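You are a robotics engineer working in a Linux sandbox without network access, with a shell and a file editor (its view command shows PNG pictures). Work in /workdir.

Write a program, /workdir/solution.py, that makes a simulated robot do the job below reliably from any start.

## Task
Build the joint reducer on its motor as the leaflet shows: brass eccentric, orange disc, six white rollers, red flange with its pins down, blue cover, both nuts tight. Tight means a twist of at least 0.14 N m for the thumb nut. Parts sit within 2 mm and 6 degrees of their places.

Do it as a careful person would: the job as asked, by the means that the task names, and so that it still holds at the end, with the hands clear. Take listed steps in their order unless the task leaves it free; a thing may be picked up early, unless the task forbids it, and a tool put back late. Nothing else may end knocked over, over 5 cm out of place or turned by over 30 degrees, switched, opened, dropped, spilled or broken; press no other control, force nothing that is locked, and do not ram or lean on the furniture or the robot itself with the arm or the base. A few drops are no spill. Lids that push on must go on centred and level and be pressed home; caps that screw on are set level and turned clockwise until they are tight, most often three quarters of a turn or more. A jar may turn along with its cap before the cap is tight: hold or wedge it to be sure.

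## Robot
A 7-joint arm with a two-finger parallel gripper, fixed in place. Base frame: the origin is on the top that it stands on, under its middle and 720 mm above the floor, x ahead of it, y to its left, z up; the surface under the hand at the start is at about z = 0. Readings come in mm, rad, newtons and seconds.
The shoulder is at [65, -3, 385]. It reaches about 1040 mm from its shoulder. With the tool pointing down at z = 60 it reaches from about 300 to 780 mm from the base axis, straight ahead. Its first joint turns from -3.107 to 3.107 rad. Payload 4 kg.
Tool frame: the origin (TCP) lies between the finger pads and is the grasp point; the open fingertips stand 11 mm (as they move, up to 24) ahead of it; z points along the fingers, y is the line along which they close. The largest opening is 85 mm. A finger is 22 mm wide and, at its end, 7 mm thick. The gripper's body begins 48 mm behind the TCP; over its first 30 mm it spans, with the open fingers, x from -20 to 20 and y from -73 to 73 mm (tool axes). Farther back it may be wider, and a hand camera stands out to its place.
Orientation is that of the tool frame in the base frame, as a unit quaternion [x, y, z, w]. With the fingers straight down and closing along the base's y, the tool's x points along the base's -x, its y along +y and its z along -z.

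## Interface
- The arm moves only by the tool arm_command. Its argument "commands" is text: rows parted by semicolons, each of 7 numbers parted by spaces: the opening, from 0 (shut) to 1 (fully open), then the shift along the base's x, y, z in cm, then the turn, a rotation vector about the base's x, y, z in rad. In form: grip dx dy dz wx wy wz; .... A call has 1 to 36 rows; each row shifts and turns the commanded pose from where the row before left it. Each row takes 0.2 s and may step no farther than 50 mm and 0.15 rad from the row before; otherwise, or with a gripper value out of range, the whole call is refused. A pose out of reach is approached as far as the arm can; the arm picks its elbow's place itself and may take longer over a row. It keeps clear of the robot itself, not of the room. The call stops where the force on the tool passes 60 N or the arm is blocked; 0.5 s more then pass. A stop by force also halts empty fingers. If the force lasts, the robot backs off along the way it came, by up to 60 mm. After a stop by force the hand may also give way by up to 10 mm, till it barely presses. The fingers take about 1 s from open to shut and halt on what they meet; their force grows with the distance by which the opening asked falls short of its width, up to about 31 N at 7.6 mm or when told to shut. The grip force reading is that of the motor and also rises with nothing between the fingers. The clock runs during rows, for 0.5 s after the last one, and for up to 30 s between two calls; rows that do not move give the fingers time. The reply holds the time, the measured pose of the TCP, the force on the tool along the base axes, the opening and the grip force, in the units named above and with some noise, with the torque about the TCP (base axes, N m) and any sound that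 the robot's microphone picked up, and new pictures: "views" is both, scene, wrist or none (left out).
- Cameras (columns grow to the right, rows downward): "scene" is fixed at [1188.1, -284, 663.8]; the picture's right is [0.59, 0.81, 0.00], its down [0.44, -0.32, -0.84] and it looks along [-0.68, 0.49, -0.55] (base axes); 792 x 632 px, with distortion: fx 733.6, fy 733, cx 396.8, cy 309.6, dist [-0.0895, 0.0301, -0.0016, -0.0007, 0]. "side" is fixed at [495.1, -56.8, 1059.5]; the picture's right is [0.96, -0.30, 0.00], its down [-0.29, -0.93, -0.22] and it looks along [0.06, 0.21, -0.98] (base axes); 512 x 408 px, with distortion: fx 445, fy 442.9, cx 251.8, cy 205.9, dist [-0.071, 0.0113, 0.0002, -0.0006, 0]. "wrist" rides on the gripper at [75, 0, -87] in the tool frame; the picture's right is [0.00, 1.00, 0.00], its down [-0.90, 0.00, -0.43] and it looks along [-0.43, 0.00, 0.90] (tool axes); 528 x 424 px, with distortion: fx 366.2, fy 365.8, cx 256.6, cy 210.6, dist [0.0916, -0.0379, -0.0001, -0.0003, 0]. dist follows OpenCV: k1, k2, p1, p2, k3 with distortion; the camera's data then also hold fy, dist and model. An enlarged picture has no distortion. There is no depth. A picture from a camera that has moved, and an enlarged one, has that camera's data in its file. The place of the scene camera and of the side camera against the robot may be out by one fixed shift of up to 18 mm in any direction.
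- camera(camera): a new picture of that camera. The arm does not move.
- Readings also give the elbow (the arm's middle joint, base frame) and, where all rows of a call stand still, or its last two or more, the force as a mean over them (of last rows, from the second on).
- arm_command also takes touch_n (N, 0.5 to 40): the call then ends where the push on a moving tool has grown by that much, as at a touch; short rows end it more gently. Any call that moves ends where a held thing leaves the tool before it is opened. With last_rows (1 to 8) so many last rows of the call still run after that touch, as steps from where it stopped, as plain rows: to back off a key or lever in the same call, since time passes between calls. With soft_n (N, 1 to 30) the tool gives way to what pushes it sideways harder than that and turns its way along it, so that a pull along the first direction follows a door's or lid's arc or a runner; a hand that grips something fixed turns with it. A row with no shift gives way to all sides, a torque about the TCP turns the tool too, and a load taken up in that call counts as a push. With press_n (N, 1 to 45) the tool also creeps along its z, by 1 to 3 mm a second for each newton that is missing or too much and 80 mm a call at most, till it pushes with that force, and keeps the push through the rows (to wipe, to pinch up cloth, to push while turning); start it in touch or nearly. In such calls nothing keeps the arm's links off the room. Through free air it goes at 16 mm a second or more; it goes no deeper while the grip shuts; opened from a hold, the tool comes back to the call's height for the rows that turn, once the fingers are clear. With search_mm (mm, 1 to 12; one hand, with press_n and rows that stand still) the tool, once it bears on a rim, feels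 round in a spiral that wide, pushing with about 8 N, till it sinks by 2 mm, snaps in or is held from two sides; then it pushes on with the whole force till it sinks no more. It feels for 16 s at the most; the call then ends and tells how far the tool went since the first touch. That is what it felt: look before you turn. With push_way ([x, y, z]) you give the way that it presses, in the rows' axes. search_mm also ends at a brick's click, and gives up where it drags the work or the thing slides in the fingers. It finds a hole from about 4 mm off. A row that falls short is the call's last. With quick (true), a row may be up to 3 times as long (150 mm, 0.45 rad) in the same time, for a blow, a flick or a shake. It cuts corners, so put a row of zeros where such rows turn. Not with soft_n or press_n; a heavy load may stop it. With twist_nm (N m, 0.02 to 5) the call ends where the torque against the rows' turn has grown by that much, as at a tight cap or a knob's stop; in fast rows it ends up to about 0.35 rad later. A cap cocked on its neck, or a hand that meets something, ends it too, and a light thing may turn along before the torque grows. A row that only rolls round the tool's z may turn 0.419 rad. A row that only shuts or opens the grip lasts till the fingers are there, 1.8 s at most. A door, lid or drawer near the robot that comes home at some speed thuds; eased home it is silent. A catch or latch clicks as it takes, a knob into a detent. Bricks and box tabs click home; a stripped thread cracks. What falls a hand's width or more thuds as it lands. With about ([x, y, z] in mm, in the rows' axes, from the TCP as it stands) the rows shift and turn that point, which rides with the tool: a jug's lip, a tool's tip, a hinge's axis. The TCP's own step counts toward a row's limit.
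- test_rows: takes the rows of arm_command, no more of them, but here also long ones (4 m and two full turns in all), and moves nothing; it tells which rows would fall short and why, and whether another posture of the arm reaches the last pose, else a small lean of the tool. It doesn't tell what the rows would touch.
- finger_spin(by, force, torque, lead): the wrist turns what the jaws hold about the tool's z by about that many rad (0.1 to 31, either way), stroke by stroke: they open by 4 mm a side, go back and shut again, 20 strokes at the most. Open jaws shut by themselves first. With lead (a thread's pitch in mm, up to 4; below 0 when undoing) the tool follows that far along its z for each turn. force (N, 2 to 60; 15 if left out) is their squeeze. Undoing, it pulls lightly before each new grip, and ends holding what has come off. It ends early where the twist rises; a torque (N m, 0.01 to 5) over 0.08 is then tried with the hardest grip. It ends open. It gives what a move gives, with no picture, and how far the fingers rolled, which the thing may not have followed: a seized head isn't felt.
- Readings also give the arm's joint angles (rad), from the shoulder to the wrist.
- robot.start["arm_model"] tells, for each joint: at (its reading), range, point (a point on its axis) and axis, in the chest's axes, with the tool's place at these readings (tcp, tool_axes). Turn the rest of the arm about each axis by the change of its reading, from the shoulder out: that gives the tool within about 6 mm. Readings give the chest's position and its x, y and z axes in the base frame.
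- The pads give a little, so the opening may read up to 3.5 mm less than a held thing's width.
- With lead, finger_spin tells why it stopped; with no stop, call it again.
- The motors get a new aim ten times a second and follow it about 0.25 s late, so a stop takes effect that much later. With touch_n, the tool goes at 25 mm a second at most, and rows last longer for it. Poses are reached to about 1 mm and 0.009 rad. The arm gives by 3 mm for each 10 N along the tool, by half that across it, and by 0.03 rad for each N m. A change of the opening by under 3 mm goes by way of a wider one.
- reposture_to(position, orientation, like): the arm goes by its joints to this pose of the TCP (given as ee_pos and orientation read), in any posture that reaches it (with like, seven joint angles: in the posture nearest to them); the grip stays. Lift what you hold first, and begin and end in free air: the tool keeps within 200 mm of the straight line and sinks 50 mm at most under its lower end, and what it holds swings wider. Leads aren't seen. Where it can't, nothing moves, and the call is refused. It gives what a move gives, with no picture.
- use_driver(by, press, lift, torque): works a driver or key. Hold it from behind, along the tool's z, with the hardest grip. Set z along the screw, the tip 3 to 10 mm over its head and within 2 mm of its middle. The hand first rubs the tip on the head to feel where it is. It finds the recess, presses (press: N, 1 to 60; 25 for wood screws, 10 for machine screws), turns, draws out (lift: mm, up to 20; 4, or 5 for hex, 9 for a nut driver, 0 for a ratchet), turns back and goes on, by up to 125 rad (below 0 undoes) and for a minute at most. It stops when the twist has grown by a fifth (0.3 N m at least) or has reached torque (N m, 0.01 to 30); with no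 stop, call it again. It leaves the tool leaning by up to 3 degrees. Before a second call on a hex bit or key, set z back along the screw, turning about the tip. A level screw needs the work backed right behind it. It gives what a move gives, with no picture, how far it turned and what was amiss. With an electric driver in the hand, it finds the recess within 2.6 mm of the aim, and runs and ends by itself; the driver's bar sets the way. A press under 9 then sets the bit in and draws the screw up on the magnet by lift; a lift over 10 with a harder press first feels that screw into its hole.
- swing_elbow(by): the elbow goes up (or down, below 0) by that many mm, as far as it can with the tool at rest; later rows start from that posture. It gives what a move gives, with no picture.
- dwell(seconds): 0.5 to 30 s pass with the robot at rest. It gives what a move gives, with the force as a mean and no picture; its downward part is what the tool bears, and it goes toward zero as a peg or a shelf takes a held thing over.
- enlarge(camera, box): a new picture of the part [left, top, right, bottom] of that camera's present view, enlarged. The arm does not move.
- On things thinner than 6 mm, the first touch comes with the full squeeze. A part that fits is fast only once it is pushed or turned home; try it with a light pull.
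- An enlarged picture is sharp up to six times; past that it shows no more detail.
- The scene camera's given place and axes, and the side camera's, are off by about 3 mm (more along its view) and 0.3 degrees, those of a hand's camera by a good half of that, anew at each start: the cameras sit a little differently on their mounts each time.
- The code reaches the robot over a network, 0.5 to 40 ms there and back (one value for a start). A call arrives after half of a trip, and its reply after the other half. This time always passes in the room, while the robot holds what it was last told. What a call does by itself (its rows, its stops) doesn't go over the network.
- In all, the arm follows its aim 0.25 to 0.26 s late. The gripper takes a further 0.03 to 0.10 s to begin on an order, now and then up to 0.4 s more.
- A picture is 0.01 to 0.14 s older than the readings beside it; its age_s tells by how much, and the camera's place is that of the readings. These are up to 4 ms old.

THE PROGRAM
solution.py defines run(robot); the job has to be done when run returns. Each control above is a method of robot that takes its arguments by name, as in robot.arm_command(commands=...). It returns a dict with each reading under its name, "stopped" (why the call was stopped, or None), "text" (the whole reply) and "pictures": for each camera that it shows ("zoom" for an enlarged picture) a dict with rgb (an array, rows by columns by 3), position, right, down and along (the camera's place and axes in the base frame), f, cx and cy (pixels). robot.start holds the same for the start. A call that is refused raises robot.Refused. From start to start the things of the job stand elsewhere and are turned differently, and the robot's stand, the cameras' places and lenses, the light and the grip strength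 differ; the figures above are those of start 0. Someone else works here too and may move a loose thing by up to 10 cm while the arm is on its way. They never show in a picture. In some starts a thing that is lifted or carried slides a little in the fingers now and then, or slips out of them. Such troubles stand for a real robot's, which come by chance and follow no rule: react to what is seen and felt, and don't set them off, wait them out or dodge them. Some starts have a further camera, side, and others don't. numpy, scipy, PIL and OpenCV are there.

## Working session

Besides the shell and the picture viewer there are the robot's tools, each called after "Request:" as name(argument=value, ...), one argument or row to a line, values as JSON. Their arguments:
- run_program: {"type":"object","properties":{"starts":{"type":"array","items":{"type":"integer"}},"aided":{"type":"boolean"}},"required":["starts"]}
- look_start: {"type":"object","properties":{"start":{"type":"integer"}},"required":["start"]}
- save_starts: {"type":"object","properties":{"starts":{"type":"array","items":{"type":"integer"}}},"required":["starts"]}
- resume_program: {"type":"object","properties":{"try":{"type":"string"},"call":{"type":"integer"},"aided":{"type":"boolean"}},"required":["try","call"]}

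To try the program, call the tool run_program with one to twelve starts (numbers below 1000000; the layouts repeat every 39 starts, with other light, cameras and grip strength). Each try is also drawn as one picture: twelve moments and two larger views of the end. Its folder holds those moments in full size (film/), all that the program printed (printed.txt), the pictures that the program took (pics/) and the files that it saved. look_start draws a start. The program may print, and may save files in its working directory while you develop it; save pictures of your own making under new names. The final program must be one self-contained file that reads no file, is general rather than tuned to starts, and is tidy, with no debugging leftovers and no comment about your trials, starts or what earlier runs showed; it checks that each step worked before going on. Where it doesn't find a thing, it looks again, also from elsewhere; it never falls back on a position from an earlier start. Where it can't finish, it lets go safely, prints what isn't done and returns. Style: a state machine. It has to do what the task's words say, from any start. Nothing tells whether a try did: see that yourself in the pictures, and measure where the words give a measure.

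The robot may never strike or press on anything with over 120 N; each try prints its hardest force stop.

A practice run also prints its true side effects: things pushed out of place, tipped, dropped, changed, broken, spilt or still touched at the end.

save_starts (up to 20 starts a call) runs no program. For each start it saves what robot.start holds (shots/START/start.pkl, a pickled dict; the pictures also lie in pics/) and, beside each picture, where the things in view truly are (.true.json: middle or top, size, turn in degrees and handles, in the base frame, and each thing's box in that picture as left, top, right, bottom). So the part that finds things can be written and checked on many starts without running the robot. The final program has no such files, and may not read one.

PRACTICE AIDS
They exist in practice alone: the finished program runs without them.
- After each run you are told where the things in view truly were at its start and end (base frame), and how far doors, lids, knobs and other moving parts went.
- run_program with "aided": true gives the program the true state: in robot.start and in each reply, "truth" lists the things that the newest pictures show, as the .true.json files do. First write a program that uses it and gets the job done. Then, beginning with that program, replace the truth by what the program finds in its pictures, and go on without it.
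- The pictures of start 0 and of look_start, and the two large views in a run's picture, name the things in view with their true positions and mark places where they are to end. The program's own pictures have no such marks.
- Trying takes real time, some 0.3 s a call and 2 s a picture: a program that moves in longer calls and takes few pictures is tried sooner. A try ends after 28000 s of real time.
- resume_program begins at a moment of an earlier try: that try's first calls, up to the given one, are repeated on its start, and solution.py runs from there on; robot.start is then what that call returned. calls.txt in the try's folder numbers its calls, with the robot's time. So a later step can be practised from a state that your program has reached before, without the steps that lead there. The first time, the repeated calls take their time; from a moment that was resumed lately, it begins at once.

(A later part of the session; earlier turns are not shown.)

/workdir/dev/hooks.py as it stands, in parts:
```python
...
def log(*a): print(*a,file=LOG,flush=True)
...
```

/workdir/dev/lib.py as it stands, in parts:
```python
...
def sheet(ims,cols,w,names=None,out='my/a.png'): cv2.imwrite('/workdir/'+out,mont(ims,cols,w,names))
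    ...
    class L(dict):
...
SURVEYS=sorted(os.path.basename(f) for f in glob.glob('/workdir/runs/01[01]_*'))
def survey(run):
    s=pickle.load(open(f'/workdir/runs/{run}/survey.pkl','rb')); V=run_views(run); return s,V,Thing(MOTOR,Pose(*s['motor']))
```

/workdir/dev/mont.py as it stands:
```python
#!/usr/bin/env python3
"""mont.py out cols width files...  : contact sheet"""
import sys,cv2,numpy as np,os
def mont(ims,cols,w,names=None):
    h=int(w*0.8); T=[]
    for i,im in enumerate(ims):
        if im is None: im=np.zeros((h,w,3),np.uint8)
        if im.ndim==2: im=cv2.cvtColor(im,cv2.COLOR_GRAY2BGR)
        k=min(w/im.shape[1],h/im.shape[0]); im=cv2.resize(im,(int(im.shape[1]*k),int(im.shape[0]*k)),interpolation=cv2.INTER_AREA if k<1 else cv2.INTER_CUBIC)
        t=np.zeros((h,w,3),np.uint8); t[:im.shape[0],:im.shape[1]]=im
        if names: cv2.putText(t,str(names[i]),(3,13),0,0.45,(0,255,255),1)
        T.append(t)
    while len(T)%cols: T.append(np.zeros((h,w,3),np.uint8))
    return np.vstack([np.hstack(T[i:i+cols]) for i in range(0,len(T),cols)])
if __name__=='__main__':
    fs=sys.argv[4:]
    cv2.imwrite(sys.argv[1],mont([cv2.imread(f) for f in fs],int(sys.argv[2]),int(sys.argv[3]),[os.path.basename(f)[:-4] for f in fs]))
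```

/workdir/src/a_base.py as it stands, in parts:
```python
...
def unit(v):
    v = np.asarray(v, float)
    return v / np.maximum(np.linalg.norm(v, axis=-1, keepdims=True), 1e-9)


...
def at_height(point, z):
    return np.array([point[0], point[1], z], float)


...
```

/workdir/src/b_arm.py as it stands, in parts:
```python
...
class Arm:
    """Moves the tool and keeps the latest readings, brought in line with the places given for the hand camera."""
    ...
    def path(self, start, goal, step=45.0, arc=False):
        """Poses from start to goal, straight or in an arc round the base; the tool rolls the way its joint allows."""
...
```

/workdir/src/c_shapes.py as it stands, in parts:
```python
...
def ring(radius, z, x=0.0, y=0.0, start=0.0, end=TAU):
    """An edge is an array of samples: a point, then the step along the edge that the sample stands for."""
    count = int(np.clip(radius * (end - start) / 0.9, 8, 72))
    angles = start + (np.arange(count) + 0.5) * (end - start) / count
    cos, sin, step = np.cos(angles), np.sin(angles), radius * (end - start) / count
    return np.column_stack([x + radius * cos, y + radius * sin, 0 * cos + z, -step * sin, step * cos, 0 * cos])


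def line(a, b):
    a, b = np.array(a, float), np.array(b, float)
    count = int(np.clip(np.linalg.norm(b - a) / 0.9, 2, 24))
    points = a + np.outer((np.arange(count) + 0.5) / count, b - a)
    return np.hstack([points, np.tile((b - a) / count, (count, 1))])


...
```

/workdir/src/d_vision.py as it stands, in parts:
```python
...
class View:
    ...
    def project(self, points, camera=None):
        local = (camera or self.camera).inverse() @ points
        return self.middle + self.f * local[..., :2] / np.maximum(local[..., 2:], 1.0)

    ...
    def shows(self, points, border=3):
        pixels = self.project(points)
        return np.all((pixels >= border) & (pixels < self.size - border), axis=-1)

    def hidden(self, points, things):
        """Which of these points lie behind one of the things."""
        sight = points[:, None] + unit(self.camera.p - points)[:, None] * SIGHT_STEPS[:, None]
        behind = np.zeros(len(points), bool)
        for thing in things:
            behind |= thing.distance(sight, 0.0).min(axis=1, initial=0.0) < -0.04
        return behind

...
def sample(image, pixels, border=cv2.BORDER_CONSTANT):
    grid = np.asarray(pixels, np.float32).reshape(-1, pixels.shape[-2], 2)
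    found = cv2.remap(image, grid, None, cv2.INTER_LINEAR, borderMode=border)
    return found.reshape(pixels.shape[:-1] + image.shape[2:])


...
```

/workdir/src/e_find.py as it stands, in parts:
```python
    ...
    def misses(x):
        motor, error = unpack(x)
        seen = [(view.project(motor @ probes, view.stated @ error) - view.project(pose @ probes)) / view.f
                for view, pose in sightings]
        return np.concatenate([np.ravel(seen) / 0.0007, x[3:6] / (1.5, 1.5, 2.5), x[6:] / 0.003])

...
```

```bash
cd /workdir/runs; sed -n '/inspect flange/,$p' 014_start29/log.txt | cut -c1-720 | sed 's/| joint angles.*chest axes: [^|]*|//'; echo; grep -E 'insert|regrasp|again|set |placed|UNTW' 014_start34/log.txt | cut -c1-150; sed -n '/inspect cover/,$p' 014_start21/log.txt | cut -c1-200
```

```text
219 == inspect flange [-0.08  0.41 -0.25] 34.8 0.65
plan 2.0 (np.float64(1.447665886172925), 29.0, array([ 0.,  0., 54.]))
picked 21.9 [-0.43  0.   30.04]
held [-1.27 -0.15 29.5 ] [0.23 0.07 0.36] 0.7
seating 1.75 29.0 [ 0.  0. 34.]
held [-1.04 -0.15 28.98] [0.25 0.42 0.38] 0.65
231 above [0.09 0.05 0.42] [-0.36  0.02 -0.27]
   send 232 6 {'touch_n': 8} stopped in row 6: the force on the tool changed by as much a F [0.1 0.1 1.4] T [-0.02  0.01 -0.02] p [ 481.49 -121.58  124.69] w 21.9
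232 insert True [0.09 0.45 1.12] [0.1 0.1 1.4]
placed [ 0.51 -0.08  0.96] 0.1 0.64
239 == inspect cover [ 0.73 -0.01  0.19] -0.3 0.7
plan 0.0 None
regrasp 1.1 15 14.999999999999998 1.75 [ 699.54 -163.28    9.  ] [-6.78  0.   21.41]
picked 33.6 [-7.06  0.   21.61]
held [-7.54 -0.13 21.35] 0.7
   send 251 4 {'touch_n': 3} stopped in row 4: the force on the tool changed by as much a F [-1.1  0.2 -0.5] T [-0.05  0.02 -0.03] p [ 700.49 -165.18   31.89] w 33.6
set True [ 0.21 -0.34  0.32]
again [ 0.03 -0.31 -0.2 ] 0.7676106435649579
picked 34.1 [-0.06  0.   22.49]
held [-0.57 -0.12 22.02] [-0.23 -0.03 90.03] 0.68
seating 1.512438136057206 41.6 [ 0.  0. 34.]
held [-0.58 -0.1  21.89] [-0.11  0.1  89.98] 0.64
274 above [ 0.25 -0.3   0.7 ] [ 0.26  0.   -0.13]
275 insert False [0.25 0.4  0.2 ] [-2.4  1.   5.7]
placed [-0.24 -0.22  0.3 ] 0.4 0.67
282 == inspect nut [-0.1   0.47  0.39] 14.3 0.49
plan 0.0 None
regrasp 13.8 30 35.0 1.3344435982191842 [569.73 -16.76  13.  ] [-1.38 -0.   24.24]
picked 24.6 [-1.33  0.   24.44]
held [-1.87 -0.22 24.37] 0.68
   send 295 3 {'touch_n': 3} stopped in row 3: the force on the tool changed by as much a F [ 0.4 -0.1  0.8] T [ 0.04 -0.04 -0.01] p [583.89 -24.18  32.49] w 24.6
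set True [0.55 0.4  0.75]
again [ 0.67  0.38 -0.35] 0.5393435763312011
picked 24.7 [ 0.01  0.   29.15]
held [-0.63  0.02 28.98] [-0.17  0.32  0.35] 0.48
seating 1.75 33.2 [ 0.  0. 24.]
held [-0.56 -0.07 28.9 ] [-0.28  0.24  0.35] 0.48
315 above [ 0.32 -0.04  0.6 ] [ 0.12 -0.2   0.32]
   send 316 8 {'touch_n': 4} stopped in row 6: the force on the tool changed by as much a F [ 0.2 -0.3 -0.6] T [0.02 0.   0.04] p [457.89 -97.38 145.89] w 24.7
nut touch True [0.22 0.76 6.  ]
317 clock: 588.1 | ee_pos: [457.9, -97.1, 144.3] | orientation: [0.419, 0.908, -0.009, -0.001] | force: [-0.2, -0.2, -0.3] | mean force: [-0.05, -0.13, -0.05] | ft_torque: [0.01, -0.02, 0.0] | gripper_width: 37.4 | gripper_force: 0.1  fingers rolled: 15.01 | strokes: 6 [0.82 0.56 4.9 ]
318 clock: 660.0 | ee_pos: [457.3, -96.7, 141.9] | orientation: [0.423, 0.906, -0.002, 0.003] | force: [-0.3, -0.7, 0.7] | mean force: [0.1, -0.15, 0.1] | ft_torque: [-0.03, 0.01, -0.02] | gripper_width: 37.4 | gripper_force: 0.0  fingers rolled: 15.708 | strokes: 6 [0.22 0.96 2.5 ]
319 clock: 708.9 | ee_pos: [457.5, -96.4, 141.4] | orientation: [0.755, -0.655, 0.004, 0.003] | force: [-0.8, 0.3, 0.2] | mean force: [0.08, 0.03, -0.29] | ft_torque: [0.01, -0.03, 0.02] | gripper_width: 37.4 | gripper_force: 0.0  fingers rolled: 6.51 | strokes: 5 | stopped: the twist at the wrist rose to the torque asked for [0.42 1.26 2.  ]
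placed [ 0.04 -0.36  0.1 ] 0.0 0.56
325 == inspect nut [-0.1  -0.76  0.39] 0.0 0.5
plan 0.0 None
regrasp 1.3 30 14.999999999999998 1.617627534372255 [539.99  -3.02  13.  ] [-0.92  0.   25.42]
picked 24.4 [-1.48  0.   25.64]
held [-1.78 -0.08 25.72] 0.59
   send 341 4 {'touch_n': 3} stopped in row 4: the force on the tool changed by as much a F [-0.5 -0.3  0.9] T [-0.02  0.    0.04] p [547.89  -5.68  37.79] w 24.4
set True [-0.22 -0.31  0.44]
again [-0.33 -0.12 -0.15] 0.5332616516460398
picked 24.7 [-0.32  0.   29.04]
held [-0.3  -0.04 28.92] [-0.05 -0.25  0.02] 0.51
seating 1.75 33.2 [ 0.  0. 24.]
held [-0.25 -0.04 28.86] [-0.13 -0.2   0.02] 0.51
361 above [ 0.24 -0.22 -0.07] [ 0.08  0.13 -0.15]
   send 362 7 {'touch_n': 4} stopped in row 6: the force on the tool changed by as much a F [1.  0.1 0.2] T [0.04 0.01 0.02] p [ 504.89 -143.68  146.19] w 24.7
nut touch True [0.44 0.58 6.33]
363 clock: 830.9 | ee_pos: [504.0, -143.1, 142.9] | orientation: [0.423, 0.906, -0.003, -0.003] | force: [0.4, -0.3, -0.1] | mean force: [-0.02, 0.24, 0.07] | ft_torque: [-0.02, 0.02, 0.04] | gripper_width: 37.5 | gripper_force: 0.1  fingers rolled: 15.01 | strokes: 6 [0.14 0.68 3.53]
364 clock: 902.4 | ee_pos: [503.7, -143.7, 140.4] | orientation: [0.419, 0.908, 0.006, -0.002] | force: [0.9, 0.2, 0.1] | mean force: [0.02, 0.07, 0.07] | ft_torque: [-0.01, 0.0, 0.0] | gripper_width: 37.5 | gripper_force: 0.1  fingers rolled: 15.708 | strokes: 6 [-0.16  0.08  1.03]
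365 clock: 952.1 | ee_pos: [504.0, -143.7, 140.4] | orientation: [0.716, -0.698, -0.006, -0.005] | force: [-0.5, 0.3, -0.2] | mean force: [0.17, 0.03, -0.2] | ft_torque: [0.01, 0.0, 0.01] | gripper_width: 37.2 | gripper_force: 0.0  fingers rolled: 6.51 | strokes: 5 | stopped: the twist at the wrist rose to the torque asked for [0.14 0.08 1.03]
placed [-0.04  0.08  1.34] 0.0 0.61

36 insert True [-0.32 -0.13  0.4 ] [-0.8  0.4  0. ]
placed [ 0.26 -0.24  0.82] 1.0 0.71
regrasp 0.7 8 14.999999999999998 1.6606654669621421 [414.21 323.73   5.  ] [ 0.69  0.   19.17]
set True [-0.42  0.53  0.68]
again [-0.47  0.55 -0.1 ] 0.7603469069895872
76 insert False [ 0.52  0.78 -0.45] [ 0.1 -0.6  3.4]
placed [-0.98 -0.28  1.78] 0.0 0.74
regrasp 1.5 18 14.999999999999998 1.6032461705491512 [136.14 412.84  10.  ] [ 0.    0.   19.49]
set True [0.12 0.03 0.14]
again [-0.14  0.52  0.52] 0.5783670470764087
115 insert False [-0.46 -0.05  0.49] [-0.8 -0.6  4.6]
placed [ 0.43 -0.39  1.57] -0.0 0.67
regrasp 1.3 18 14.999999999999998 1.75 [400.65 337.97  10.  ] [ 0.    0.   22.99]
set True [ 0.03  0.5  -0.14]
again [ 0.63  0.92 -0.13] 0.6368211740756988
157 insert True [-0.02 -0.45 25.27] [-0.5  0.3  0.9]
   send 158 3 {'press_n': 12, 'search_mm': 3} stopped in row 3: it sank and bears again, or is held from t F [ 0.9 -0.7  0.2] T [-0.02 -0.01 -0.01] p 
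158 clock: 276.2 | ee_pos: [226.1, 292.1, 108.6] | orientation: [0.966, 0.258, 0.006, 0.0] | force: [0.9, -0.7, 0.2] | mean force: [-1.6, -0.8, 5.86] 
placed [ 0.27 -0.21  1.27] -0.0 0.67
182 insert True [-0.5  -0.17 -0.74] [-0.3  0.2 -0.2]
placed [-0.3  -0.46  1.1 ] -0.0 0.7
202 insert True [-0.56 -0.31 -0.26] [0.5 0.1 1.4]
placed [-0.54 -0.16  1.02] -0.0 0.7
regrasp 1.7 20 14.999999999999998 1.6025379578588104 [153.68 439.94  10.  ] [ 0.   -0.   22.99]
set True [ 0.72 -0.03 -0.  ]
again [ 1.17  0.08 -0.16] 0.605653035306966
243 insert False [-0.15 -0.18 -0.26] [-1.2 -0.9  6.2]
placed [-0.06  0.76  1.37] -0.0 0.69
265 insert True [ 0.1   0.48 25.69] [ 0.  -0.6  1.2]
   send 266 3 {'press_n': 12, 'search_mm': 3} stopped in row 3: it sank and bears again, or is held from t F [-0.1 -0.4  0.8] T [ 0.    0.03 -0.03] p 
266 clock: 462.3 | ee_pos: [284.0, 291.7, 108.9] | orientation: [0.795, -0.607, 0.0, 0.004] | force: [-0.1, -0.4, 0.8] | mean force: [-1.18, -0.77, 4.
placed [-0.55 -0.31  1.1 ] -0.0 0.66
289 insert True [-0.48 -0.67  1.42] [ 0.1 -0.4  0.9]
placed [-0.72 -0.02  0.42] 0.0 0.67
regrasp 1.2 3 14.999999999999998 1.75 [142.17 411.68   9.  ] [ 6.78  0.   21.41]
set True [0.25 0.14 0.74]
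again [0.71 0.39 0.27] 0.7891687437293013
332 insert False [-0.23  0.08  0.21] [-0.5 -0.8  4.6]
placed [ 0.08 -0.44  0.39] -0.5 0.68
placed [-0.31 -0.09  0.75] -0.0 0.6
placed [-0.41  0.17  1.57] -0.0 0.61
291 == inspect cover [-1.65 -1.06  0.83] 59.7 0.78
plan 0.0 None
Traceback (most recent call last):
  File "solution.py", line 1132, in run
    t=time.process_time(); spots=job.planner.free_spots(part); st,put,place=job.planner.regrasp(part,spots)
                                                               ^^^^^^^^^^^^
TypeError: cannot unpack non-iterable NoneType object
```

View /workdir/runs/014_start29/film.png

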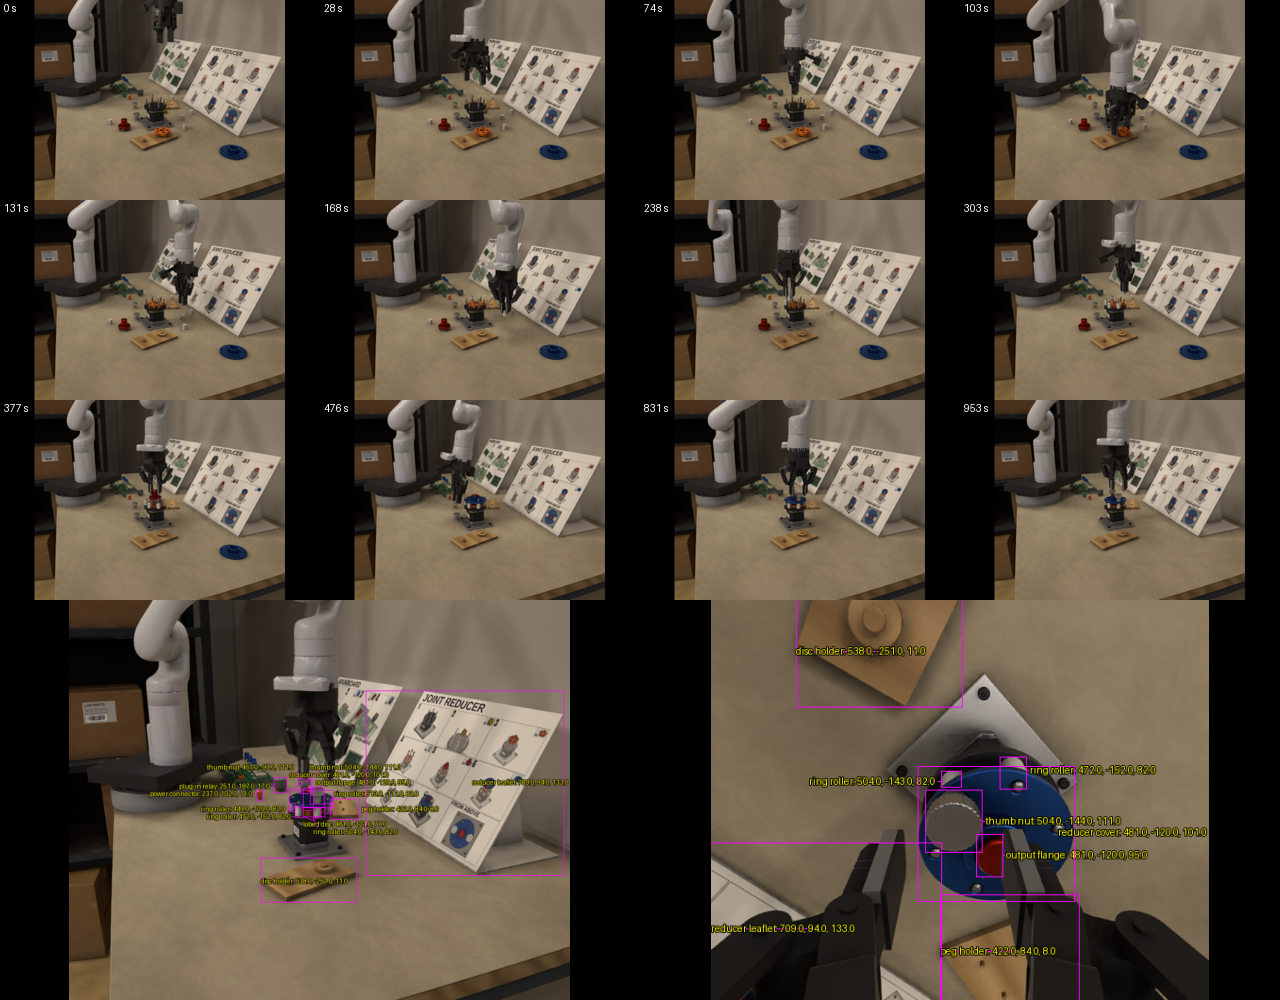

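```bash
cd /workdir
cat > dev/t_mosaic.py <<'E'
from lib import *
def mosaic(views,middle,z,half=520,k=1.0):
    t=np.arange(-half,half,1/k); P=np.dstack([*np.meshgrid(t+middle[0],-t+middle[1]),np.full((len(t),len(t)),z)])
    out=np.zeros(P.shape,np.uint8); bestw=np.zeros(P.shape[:2])
    for v in views:
        px=v.project(P); w=unit(v.camera.p-P)[...,2]*v.shows(P)
        out[w>bestw]=sample(v.rgb,px)[w>bestw]; bestw=np.maximum(bestw,w)
    return out
if __name__=='__main__':
    ims=[]
    for r in SURVEYS:
        s,V,m=survey(r); ims.append(mosaic([V[n] for n in s['survey']],m.pose.p,5,k=.5)[:,:,::-1].copy())
    sheet(ims,5,400,[r[4:] for r in SURVEYS])
E
python3 dev/t_mosaic.py
```

```text
(no output)
```

View /workdir/my/a.png

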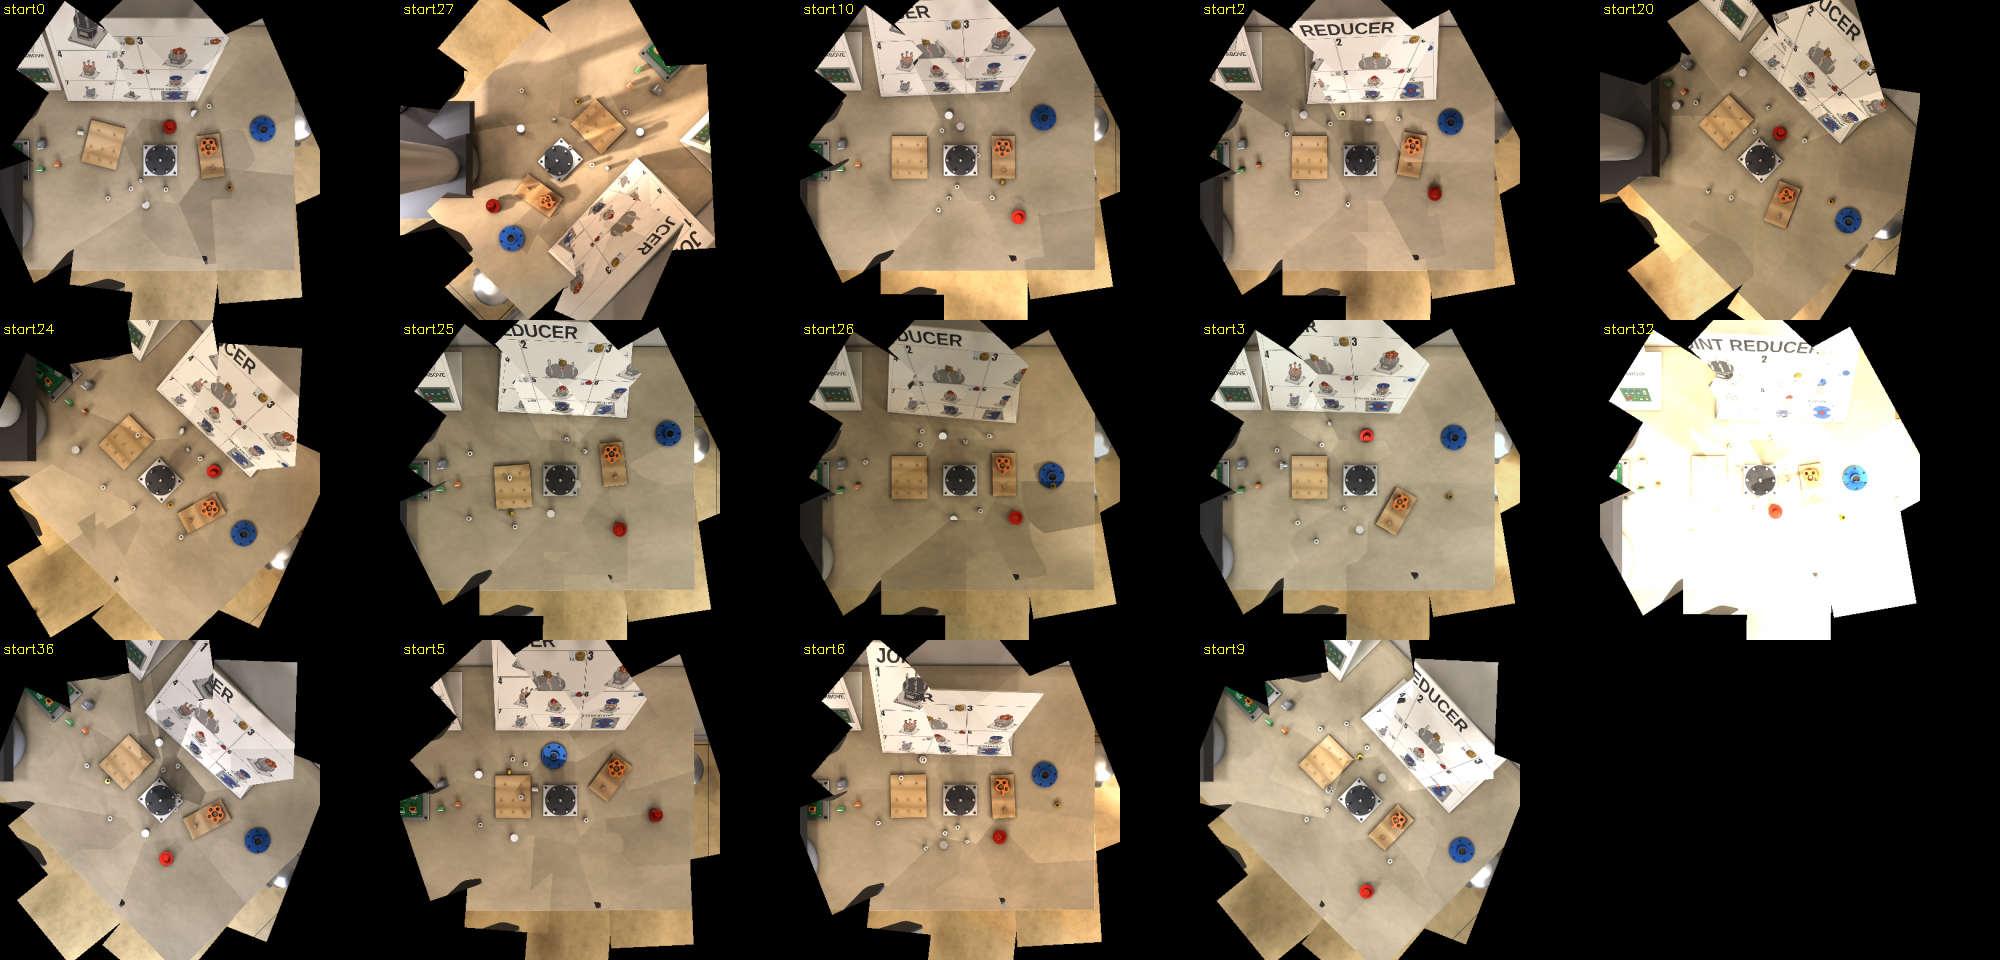

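```bash
cd /workdir && python3 - <<'E'
import sys; sys.path.insert(0,'/workdir/dev')
from lib import *
s,V,m=survey('011_start32')
ims=[cv2.imread(f) for f in sorted(glob.glob('shots/32/pics/*.png'))]+[V[n].rgb[:,:,::-1] for n in V.ns[:4]+s['survey'][:3]+s['survey'][9:15]]
sheet(ims,5,400)
o=[]
for k in range(39):
    im=cv2.imread(f'shots/{k}/pics/000_wrist.png'); o.append(f"{k}:{np.median(im):.0f}/{(im.min(2)>245).mean():.2f}")
print(' '.join(o))
for r in sorted(glob.glob('runs/0*_start*')):
    fs=sorted(glob.glob(r+'/pics/*.png'))[3:20]
    if fs: print(r[5:],int(np.median([np.median(cv2.imread(f)) for f in fs])),end='; ')
E
```

```text
0:133/0.00 1:106/0.00 2:116/0.00 3:116/0.00 4:124/0.00 5:105/0.00 6:141/0.00 7:109/0.00 8:112/0.00 9:144/0.00 10:131/0.00 11:124/0.00 12:128/0.00 13:118/0.00 14:119/0.00 15:112/0.00 16:98/0.00 17:96/0.00 18:93/0.00 19:111/0.00 20:117/0.00 21:129/0.00 22:117/0.00 23:131/0.00 24:122/0.00 25:123/0.00 26:91/0.00 27:118/0.00 28:114/0.00 29:93/0.00 30:101/0.00 31:174/0.03 32:254/0.67 33:110/0.00 34:114/0.00 35:120/0.00 36:133/0.00 37:126/0.00 38:98/0.00
003_start1 161; 004_start1 99; 005_start1 109; 007_start0 126; 007_start5 104; 007_start9 142; 008_start20 97; 008_start22 120; 008_start25 120; 008_start26 92; 008_start27 111; 008_start3 129; 008_start30 117; 008_start36 135; 008_start6 135; 008_start7 118; 010_start0 136; 010_start27 118; 011_start10 124; 011_start2 138; 011_start20 114; 011_start24 134; 011_start25 122; 011_start26 107; 011_start3 149; 011_start32 254; 011_start36 134; 011_start5 123; 011_start6 128; 011_start9 161; 012_start29 93; 012_start34 93; 014_start21 109; 014_start29 99; 014_start34 98; 
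```

View /workdir/my/a.png

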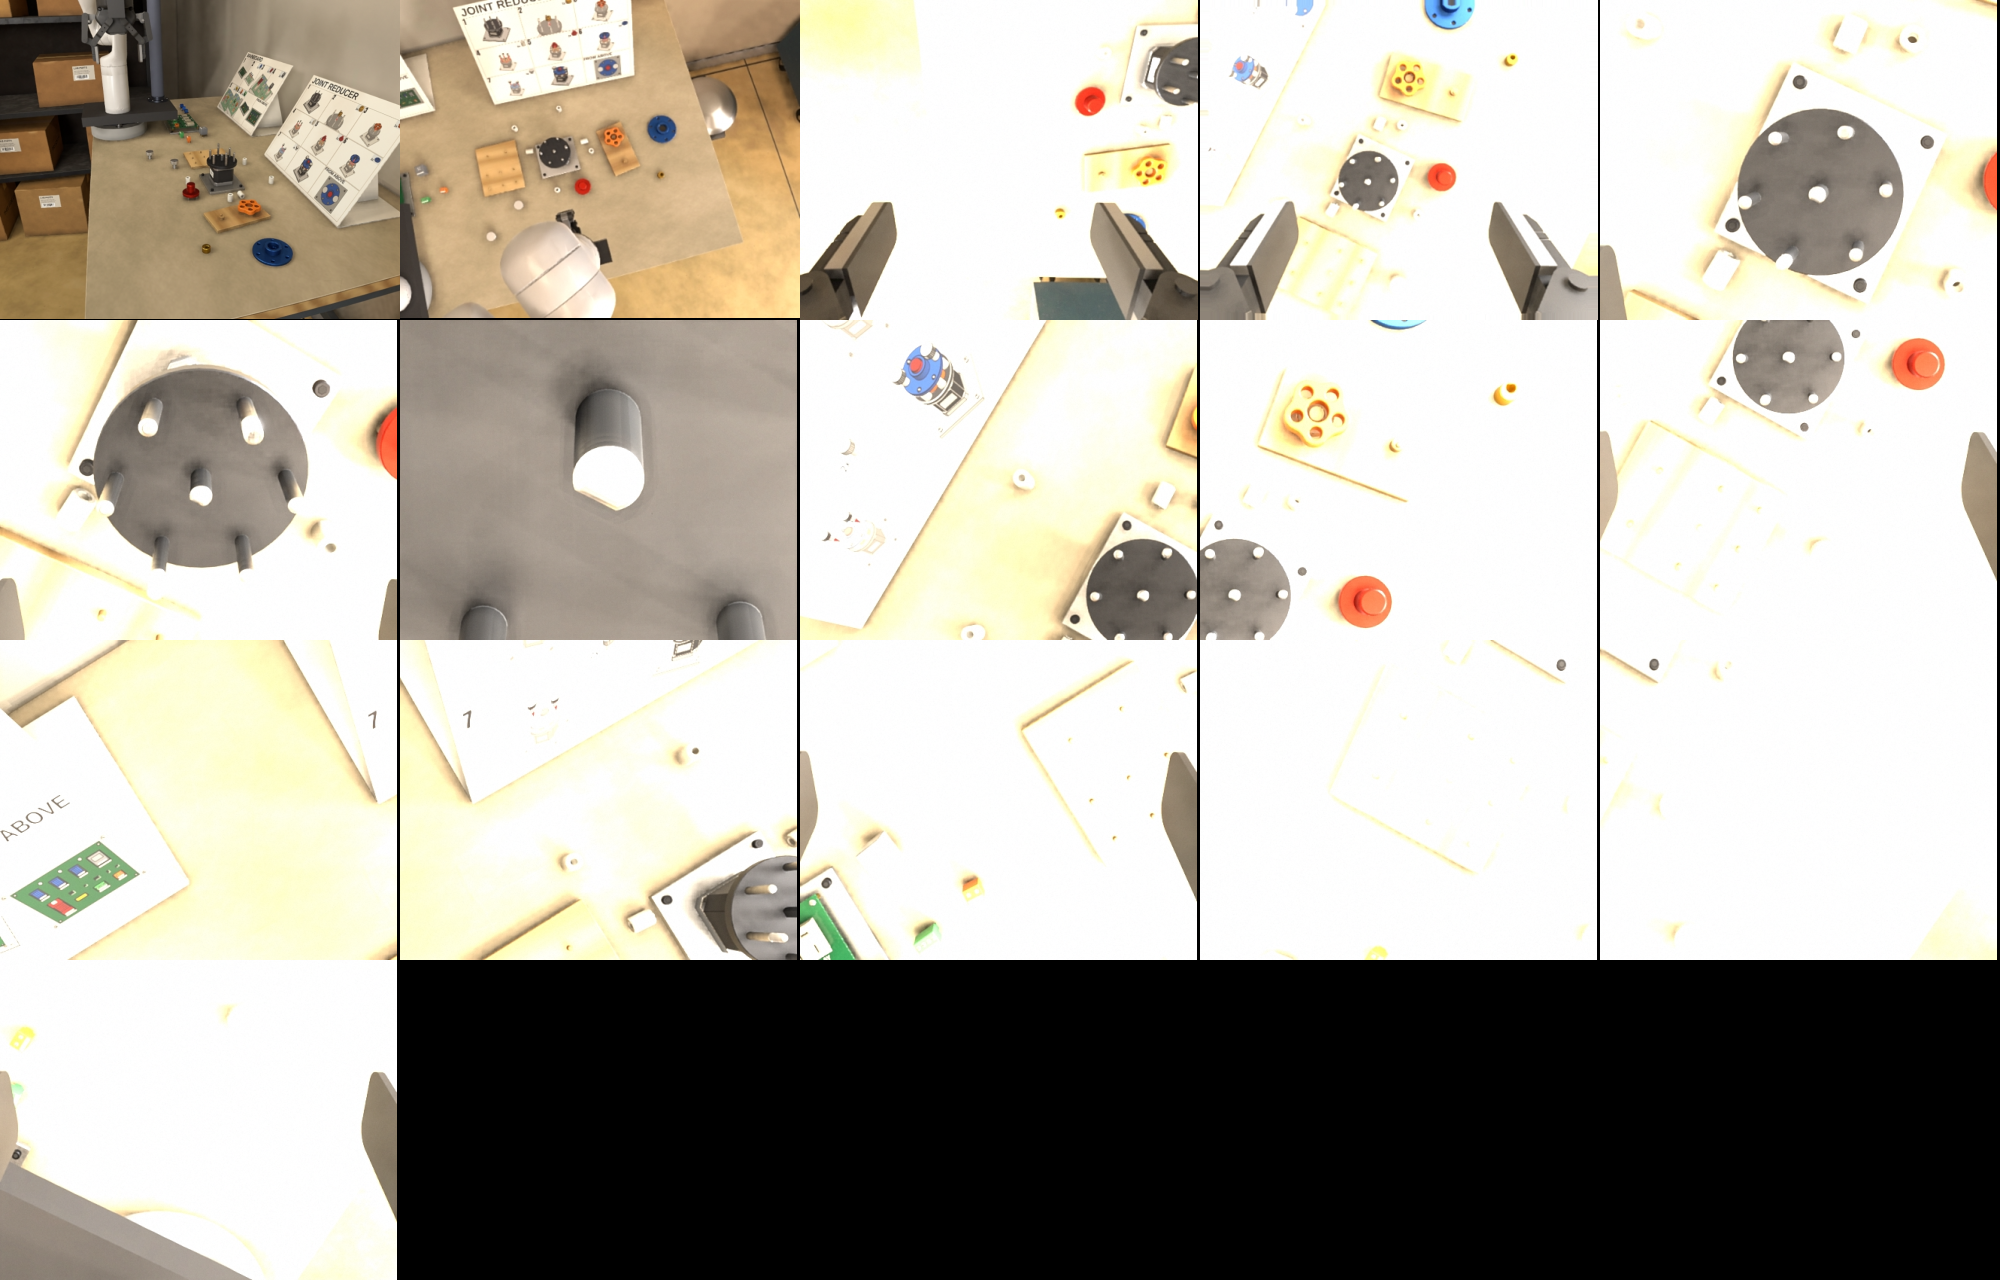

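Request:
save_starts(
  starts=[71,110,149,70,109,40,41,42,43,44,45,46,47,48,49,50,51,52,53,54],
)

```text
shots/71: start.pkl, pics/000_scene.true.json, pics/000_wrist.true.json, pics/000_side.true.json
shots/110: start.pkl, pics/000_scene.true.json, pics/000_wrist.true.json, pics/000_side.true.json
shots/149: start.pkl, pics/000_scene.true.json, pics/000_wrist.true.json, pics/000_side.true.json
shots/70: start.pkl, pics/000_scene.true.json, pics/000_wrist.true.json, pics/000_side.true.json
shots/109: start.pkl, pics/000_scene.true.json, pics/000_wrist.true.json, pics/000_side.true.json
shots/40: start.pkl, pics/000_scene.true.json, pics/000_wrist.true.json, pics/000_side.true.json
shots/41: start.pkl, pics/000_scene.true.json, pics/000_wrist.true.json, pics/000_side.true.json
shots/42: start.pkl, pics/000_scene.true.json, pics/000_wrist.true.json, pics/000_side.true.json
shots/43: start.pkl, pics/000_scene.true.json, pics/000_wrist.true.json, pics/000_side.true.json
shots/44: start.pkl, pics/000_scene.true.json, pics/000_wrist.true.json, pics/000_side.true.json
shots/45: start.pkl, pics/000_scene.true.json, pics/000_wrist.true.json, pics/000_side.true.json
shots/46: start.pkl, pics/000_scene.true.json, pics/000_wrist.true.json, pics/000_side.true.json
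shots/47: start.pkl, pics/000_scene.true.json, pics/000_wrist.true.json, pics/000_side.true.json
shots/48: start.pkl, pics/000_scene.true.json, pics/000_wrist.true.json, pics/000_side.true.json
shots/49: start.pkl, pics/000_scene.true.json, pics/000_wrist.true.json, pics/000_side.true.json
shots/50: start.pkl, pics/000_scene.true.json, pics/000_wrist.true.json, pics/000_side.true.json
shots/51: start.pkl, pics/000_scene.true.json, pics/000_wrist.true.json, pics/000_side.true.json
shots/52: start.pkl, pics/000_scene.true.json, pics/000_wrist.true.json, pics/000_side.true.json
shots/53: start.pkl, pics/000_scene.true.json, pics/000_wrist.true.json, pics/000_side.true.json
shots/54: start.pkl, pics/000_scene.true.json, pics/000_wrist.true.json, pics/000_side.true.json
```

```bash
cd /workdir && python3 - <<'E'
import cv2,numpy as np,glob
o=[]
for k in [71,110,149,70,109,*range(40,55)]:
    o.append(f"{k}:"+'/'.join(f"{np.median(cv2.imread(f)):.0f}" for f in sorted(glob.glob(f'shots/{k}/pics/000_*.png'))))
print(' '.join(o))
E
```

```text
71:106/64/112 110:129/127/103 149:155/144/125 70:105/115/79 109:103/100/110 40:132/117/121 41:109/112/126 42:108/93/114 43:132/150/148 44:118/118/111 45:119/122/118 46:147/147/148 47:99/110/132 48:113/134/130 49:137/120/112 50:97/99/135 51:116/138/107 52:98/109/95 53:101/103/107 54:105/107/97
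```

```bash
cd /workdir && cat > dev/t_col.py <<'E'
from lib import *
cols={'brass eccentric':(0,200,255),'lobed disc':(0,100,255),'output flange':(0,0,255),'reducer cover':(255,0,0),'ring roller':(255,255,255),'thumb nut':(140,140,140),'peg holder':(60,120,60),'power connector':(255,0,255)}
R={'brass eccentric':8,'lobed disc':24,'output flange':20,'reducer cover':38,'ring roller':6,'thumb nut':11,'peg holder':50,'power connector':5}
im=np.zeros((900,1200,3),np.uint8)
for k in np.arange(-2,2.1,.5):
    cv2.line(im,(int(450+k*350),0),(int(450+k*350),900),(50,50,50)); cv2.line(im,(0,int(500-k*350)),(1200,int(500-k*350)),(50,50,50))
for r in SURVEYS:
    if r.endswith('32'): continue
    s,V,m=survey(r)
    for n in s['survey']:
        v=V[n]; L=np.log(v.smooth-16); C=np.dstack([L[...,0]-L[...,1],L[...,1]-L[...,2]]); C=C-np.median(C[::4,::4],axis=(0,1))
        for t in s['truth']:
            if t['name'] in cols:
                c=at_height(t['centre'],t['foot_top_z'][1]-2); P=c+ring(R[t['name']]*.8,0)[:,:3]
                if v.shows(P).all() and not v.hidden(P,v.blinds+[m]).any():
                    u=np.median(sample(C,v.project(P)),axis=0); cv2.circle(im,(int(450+u[0]*350),int(500-u[1]*350)),2,cols[t['name']],-1)
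cv2.imwrite('my/a.png',im)
E
python3 dev/t_col.py
```

```text
(no output)
```

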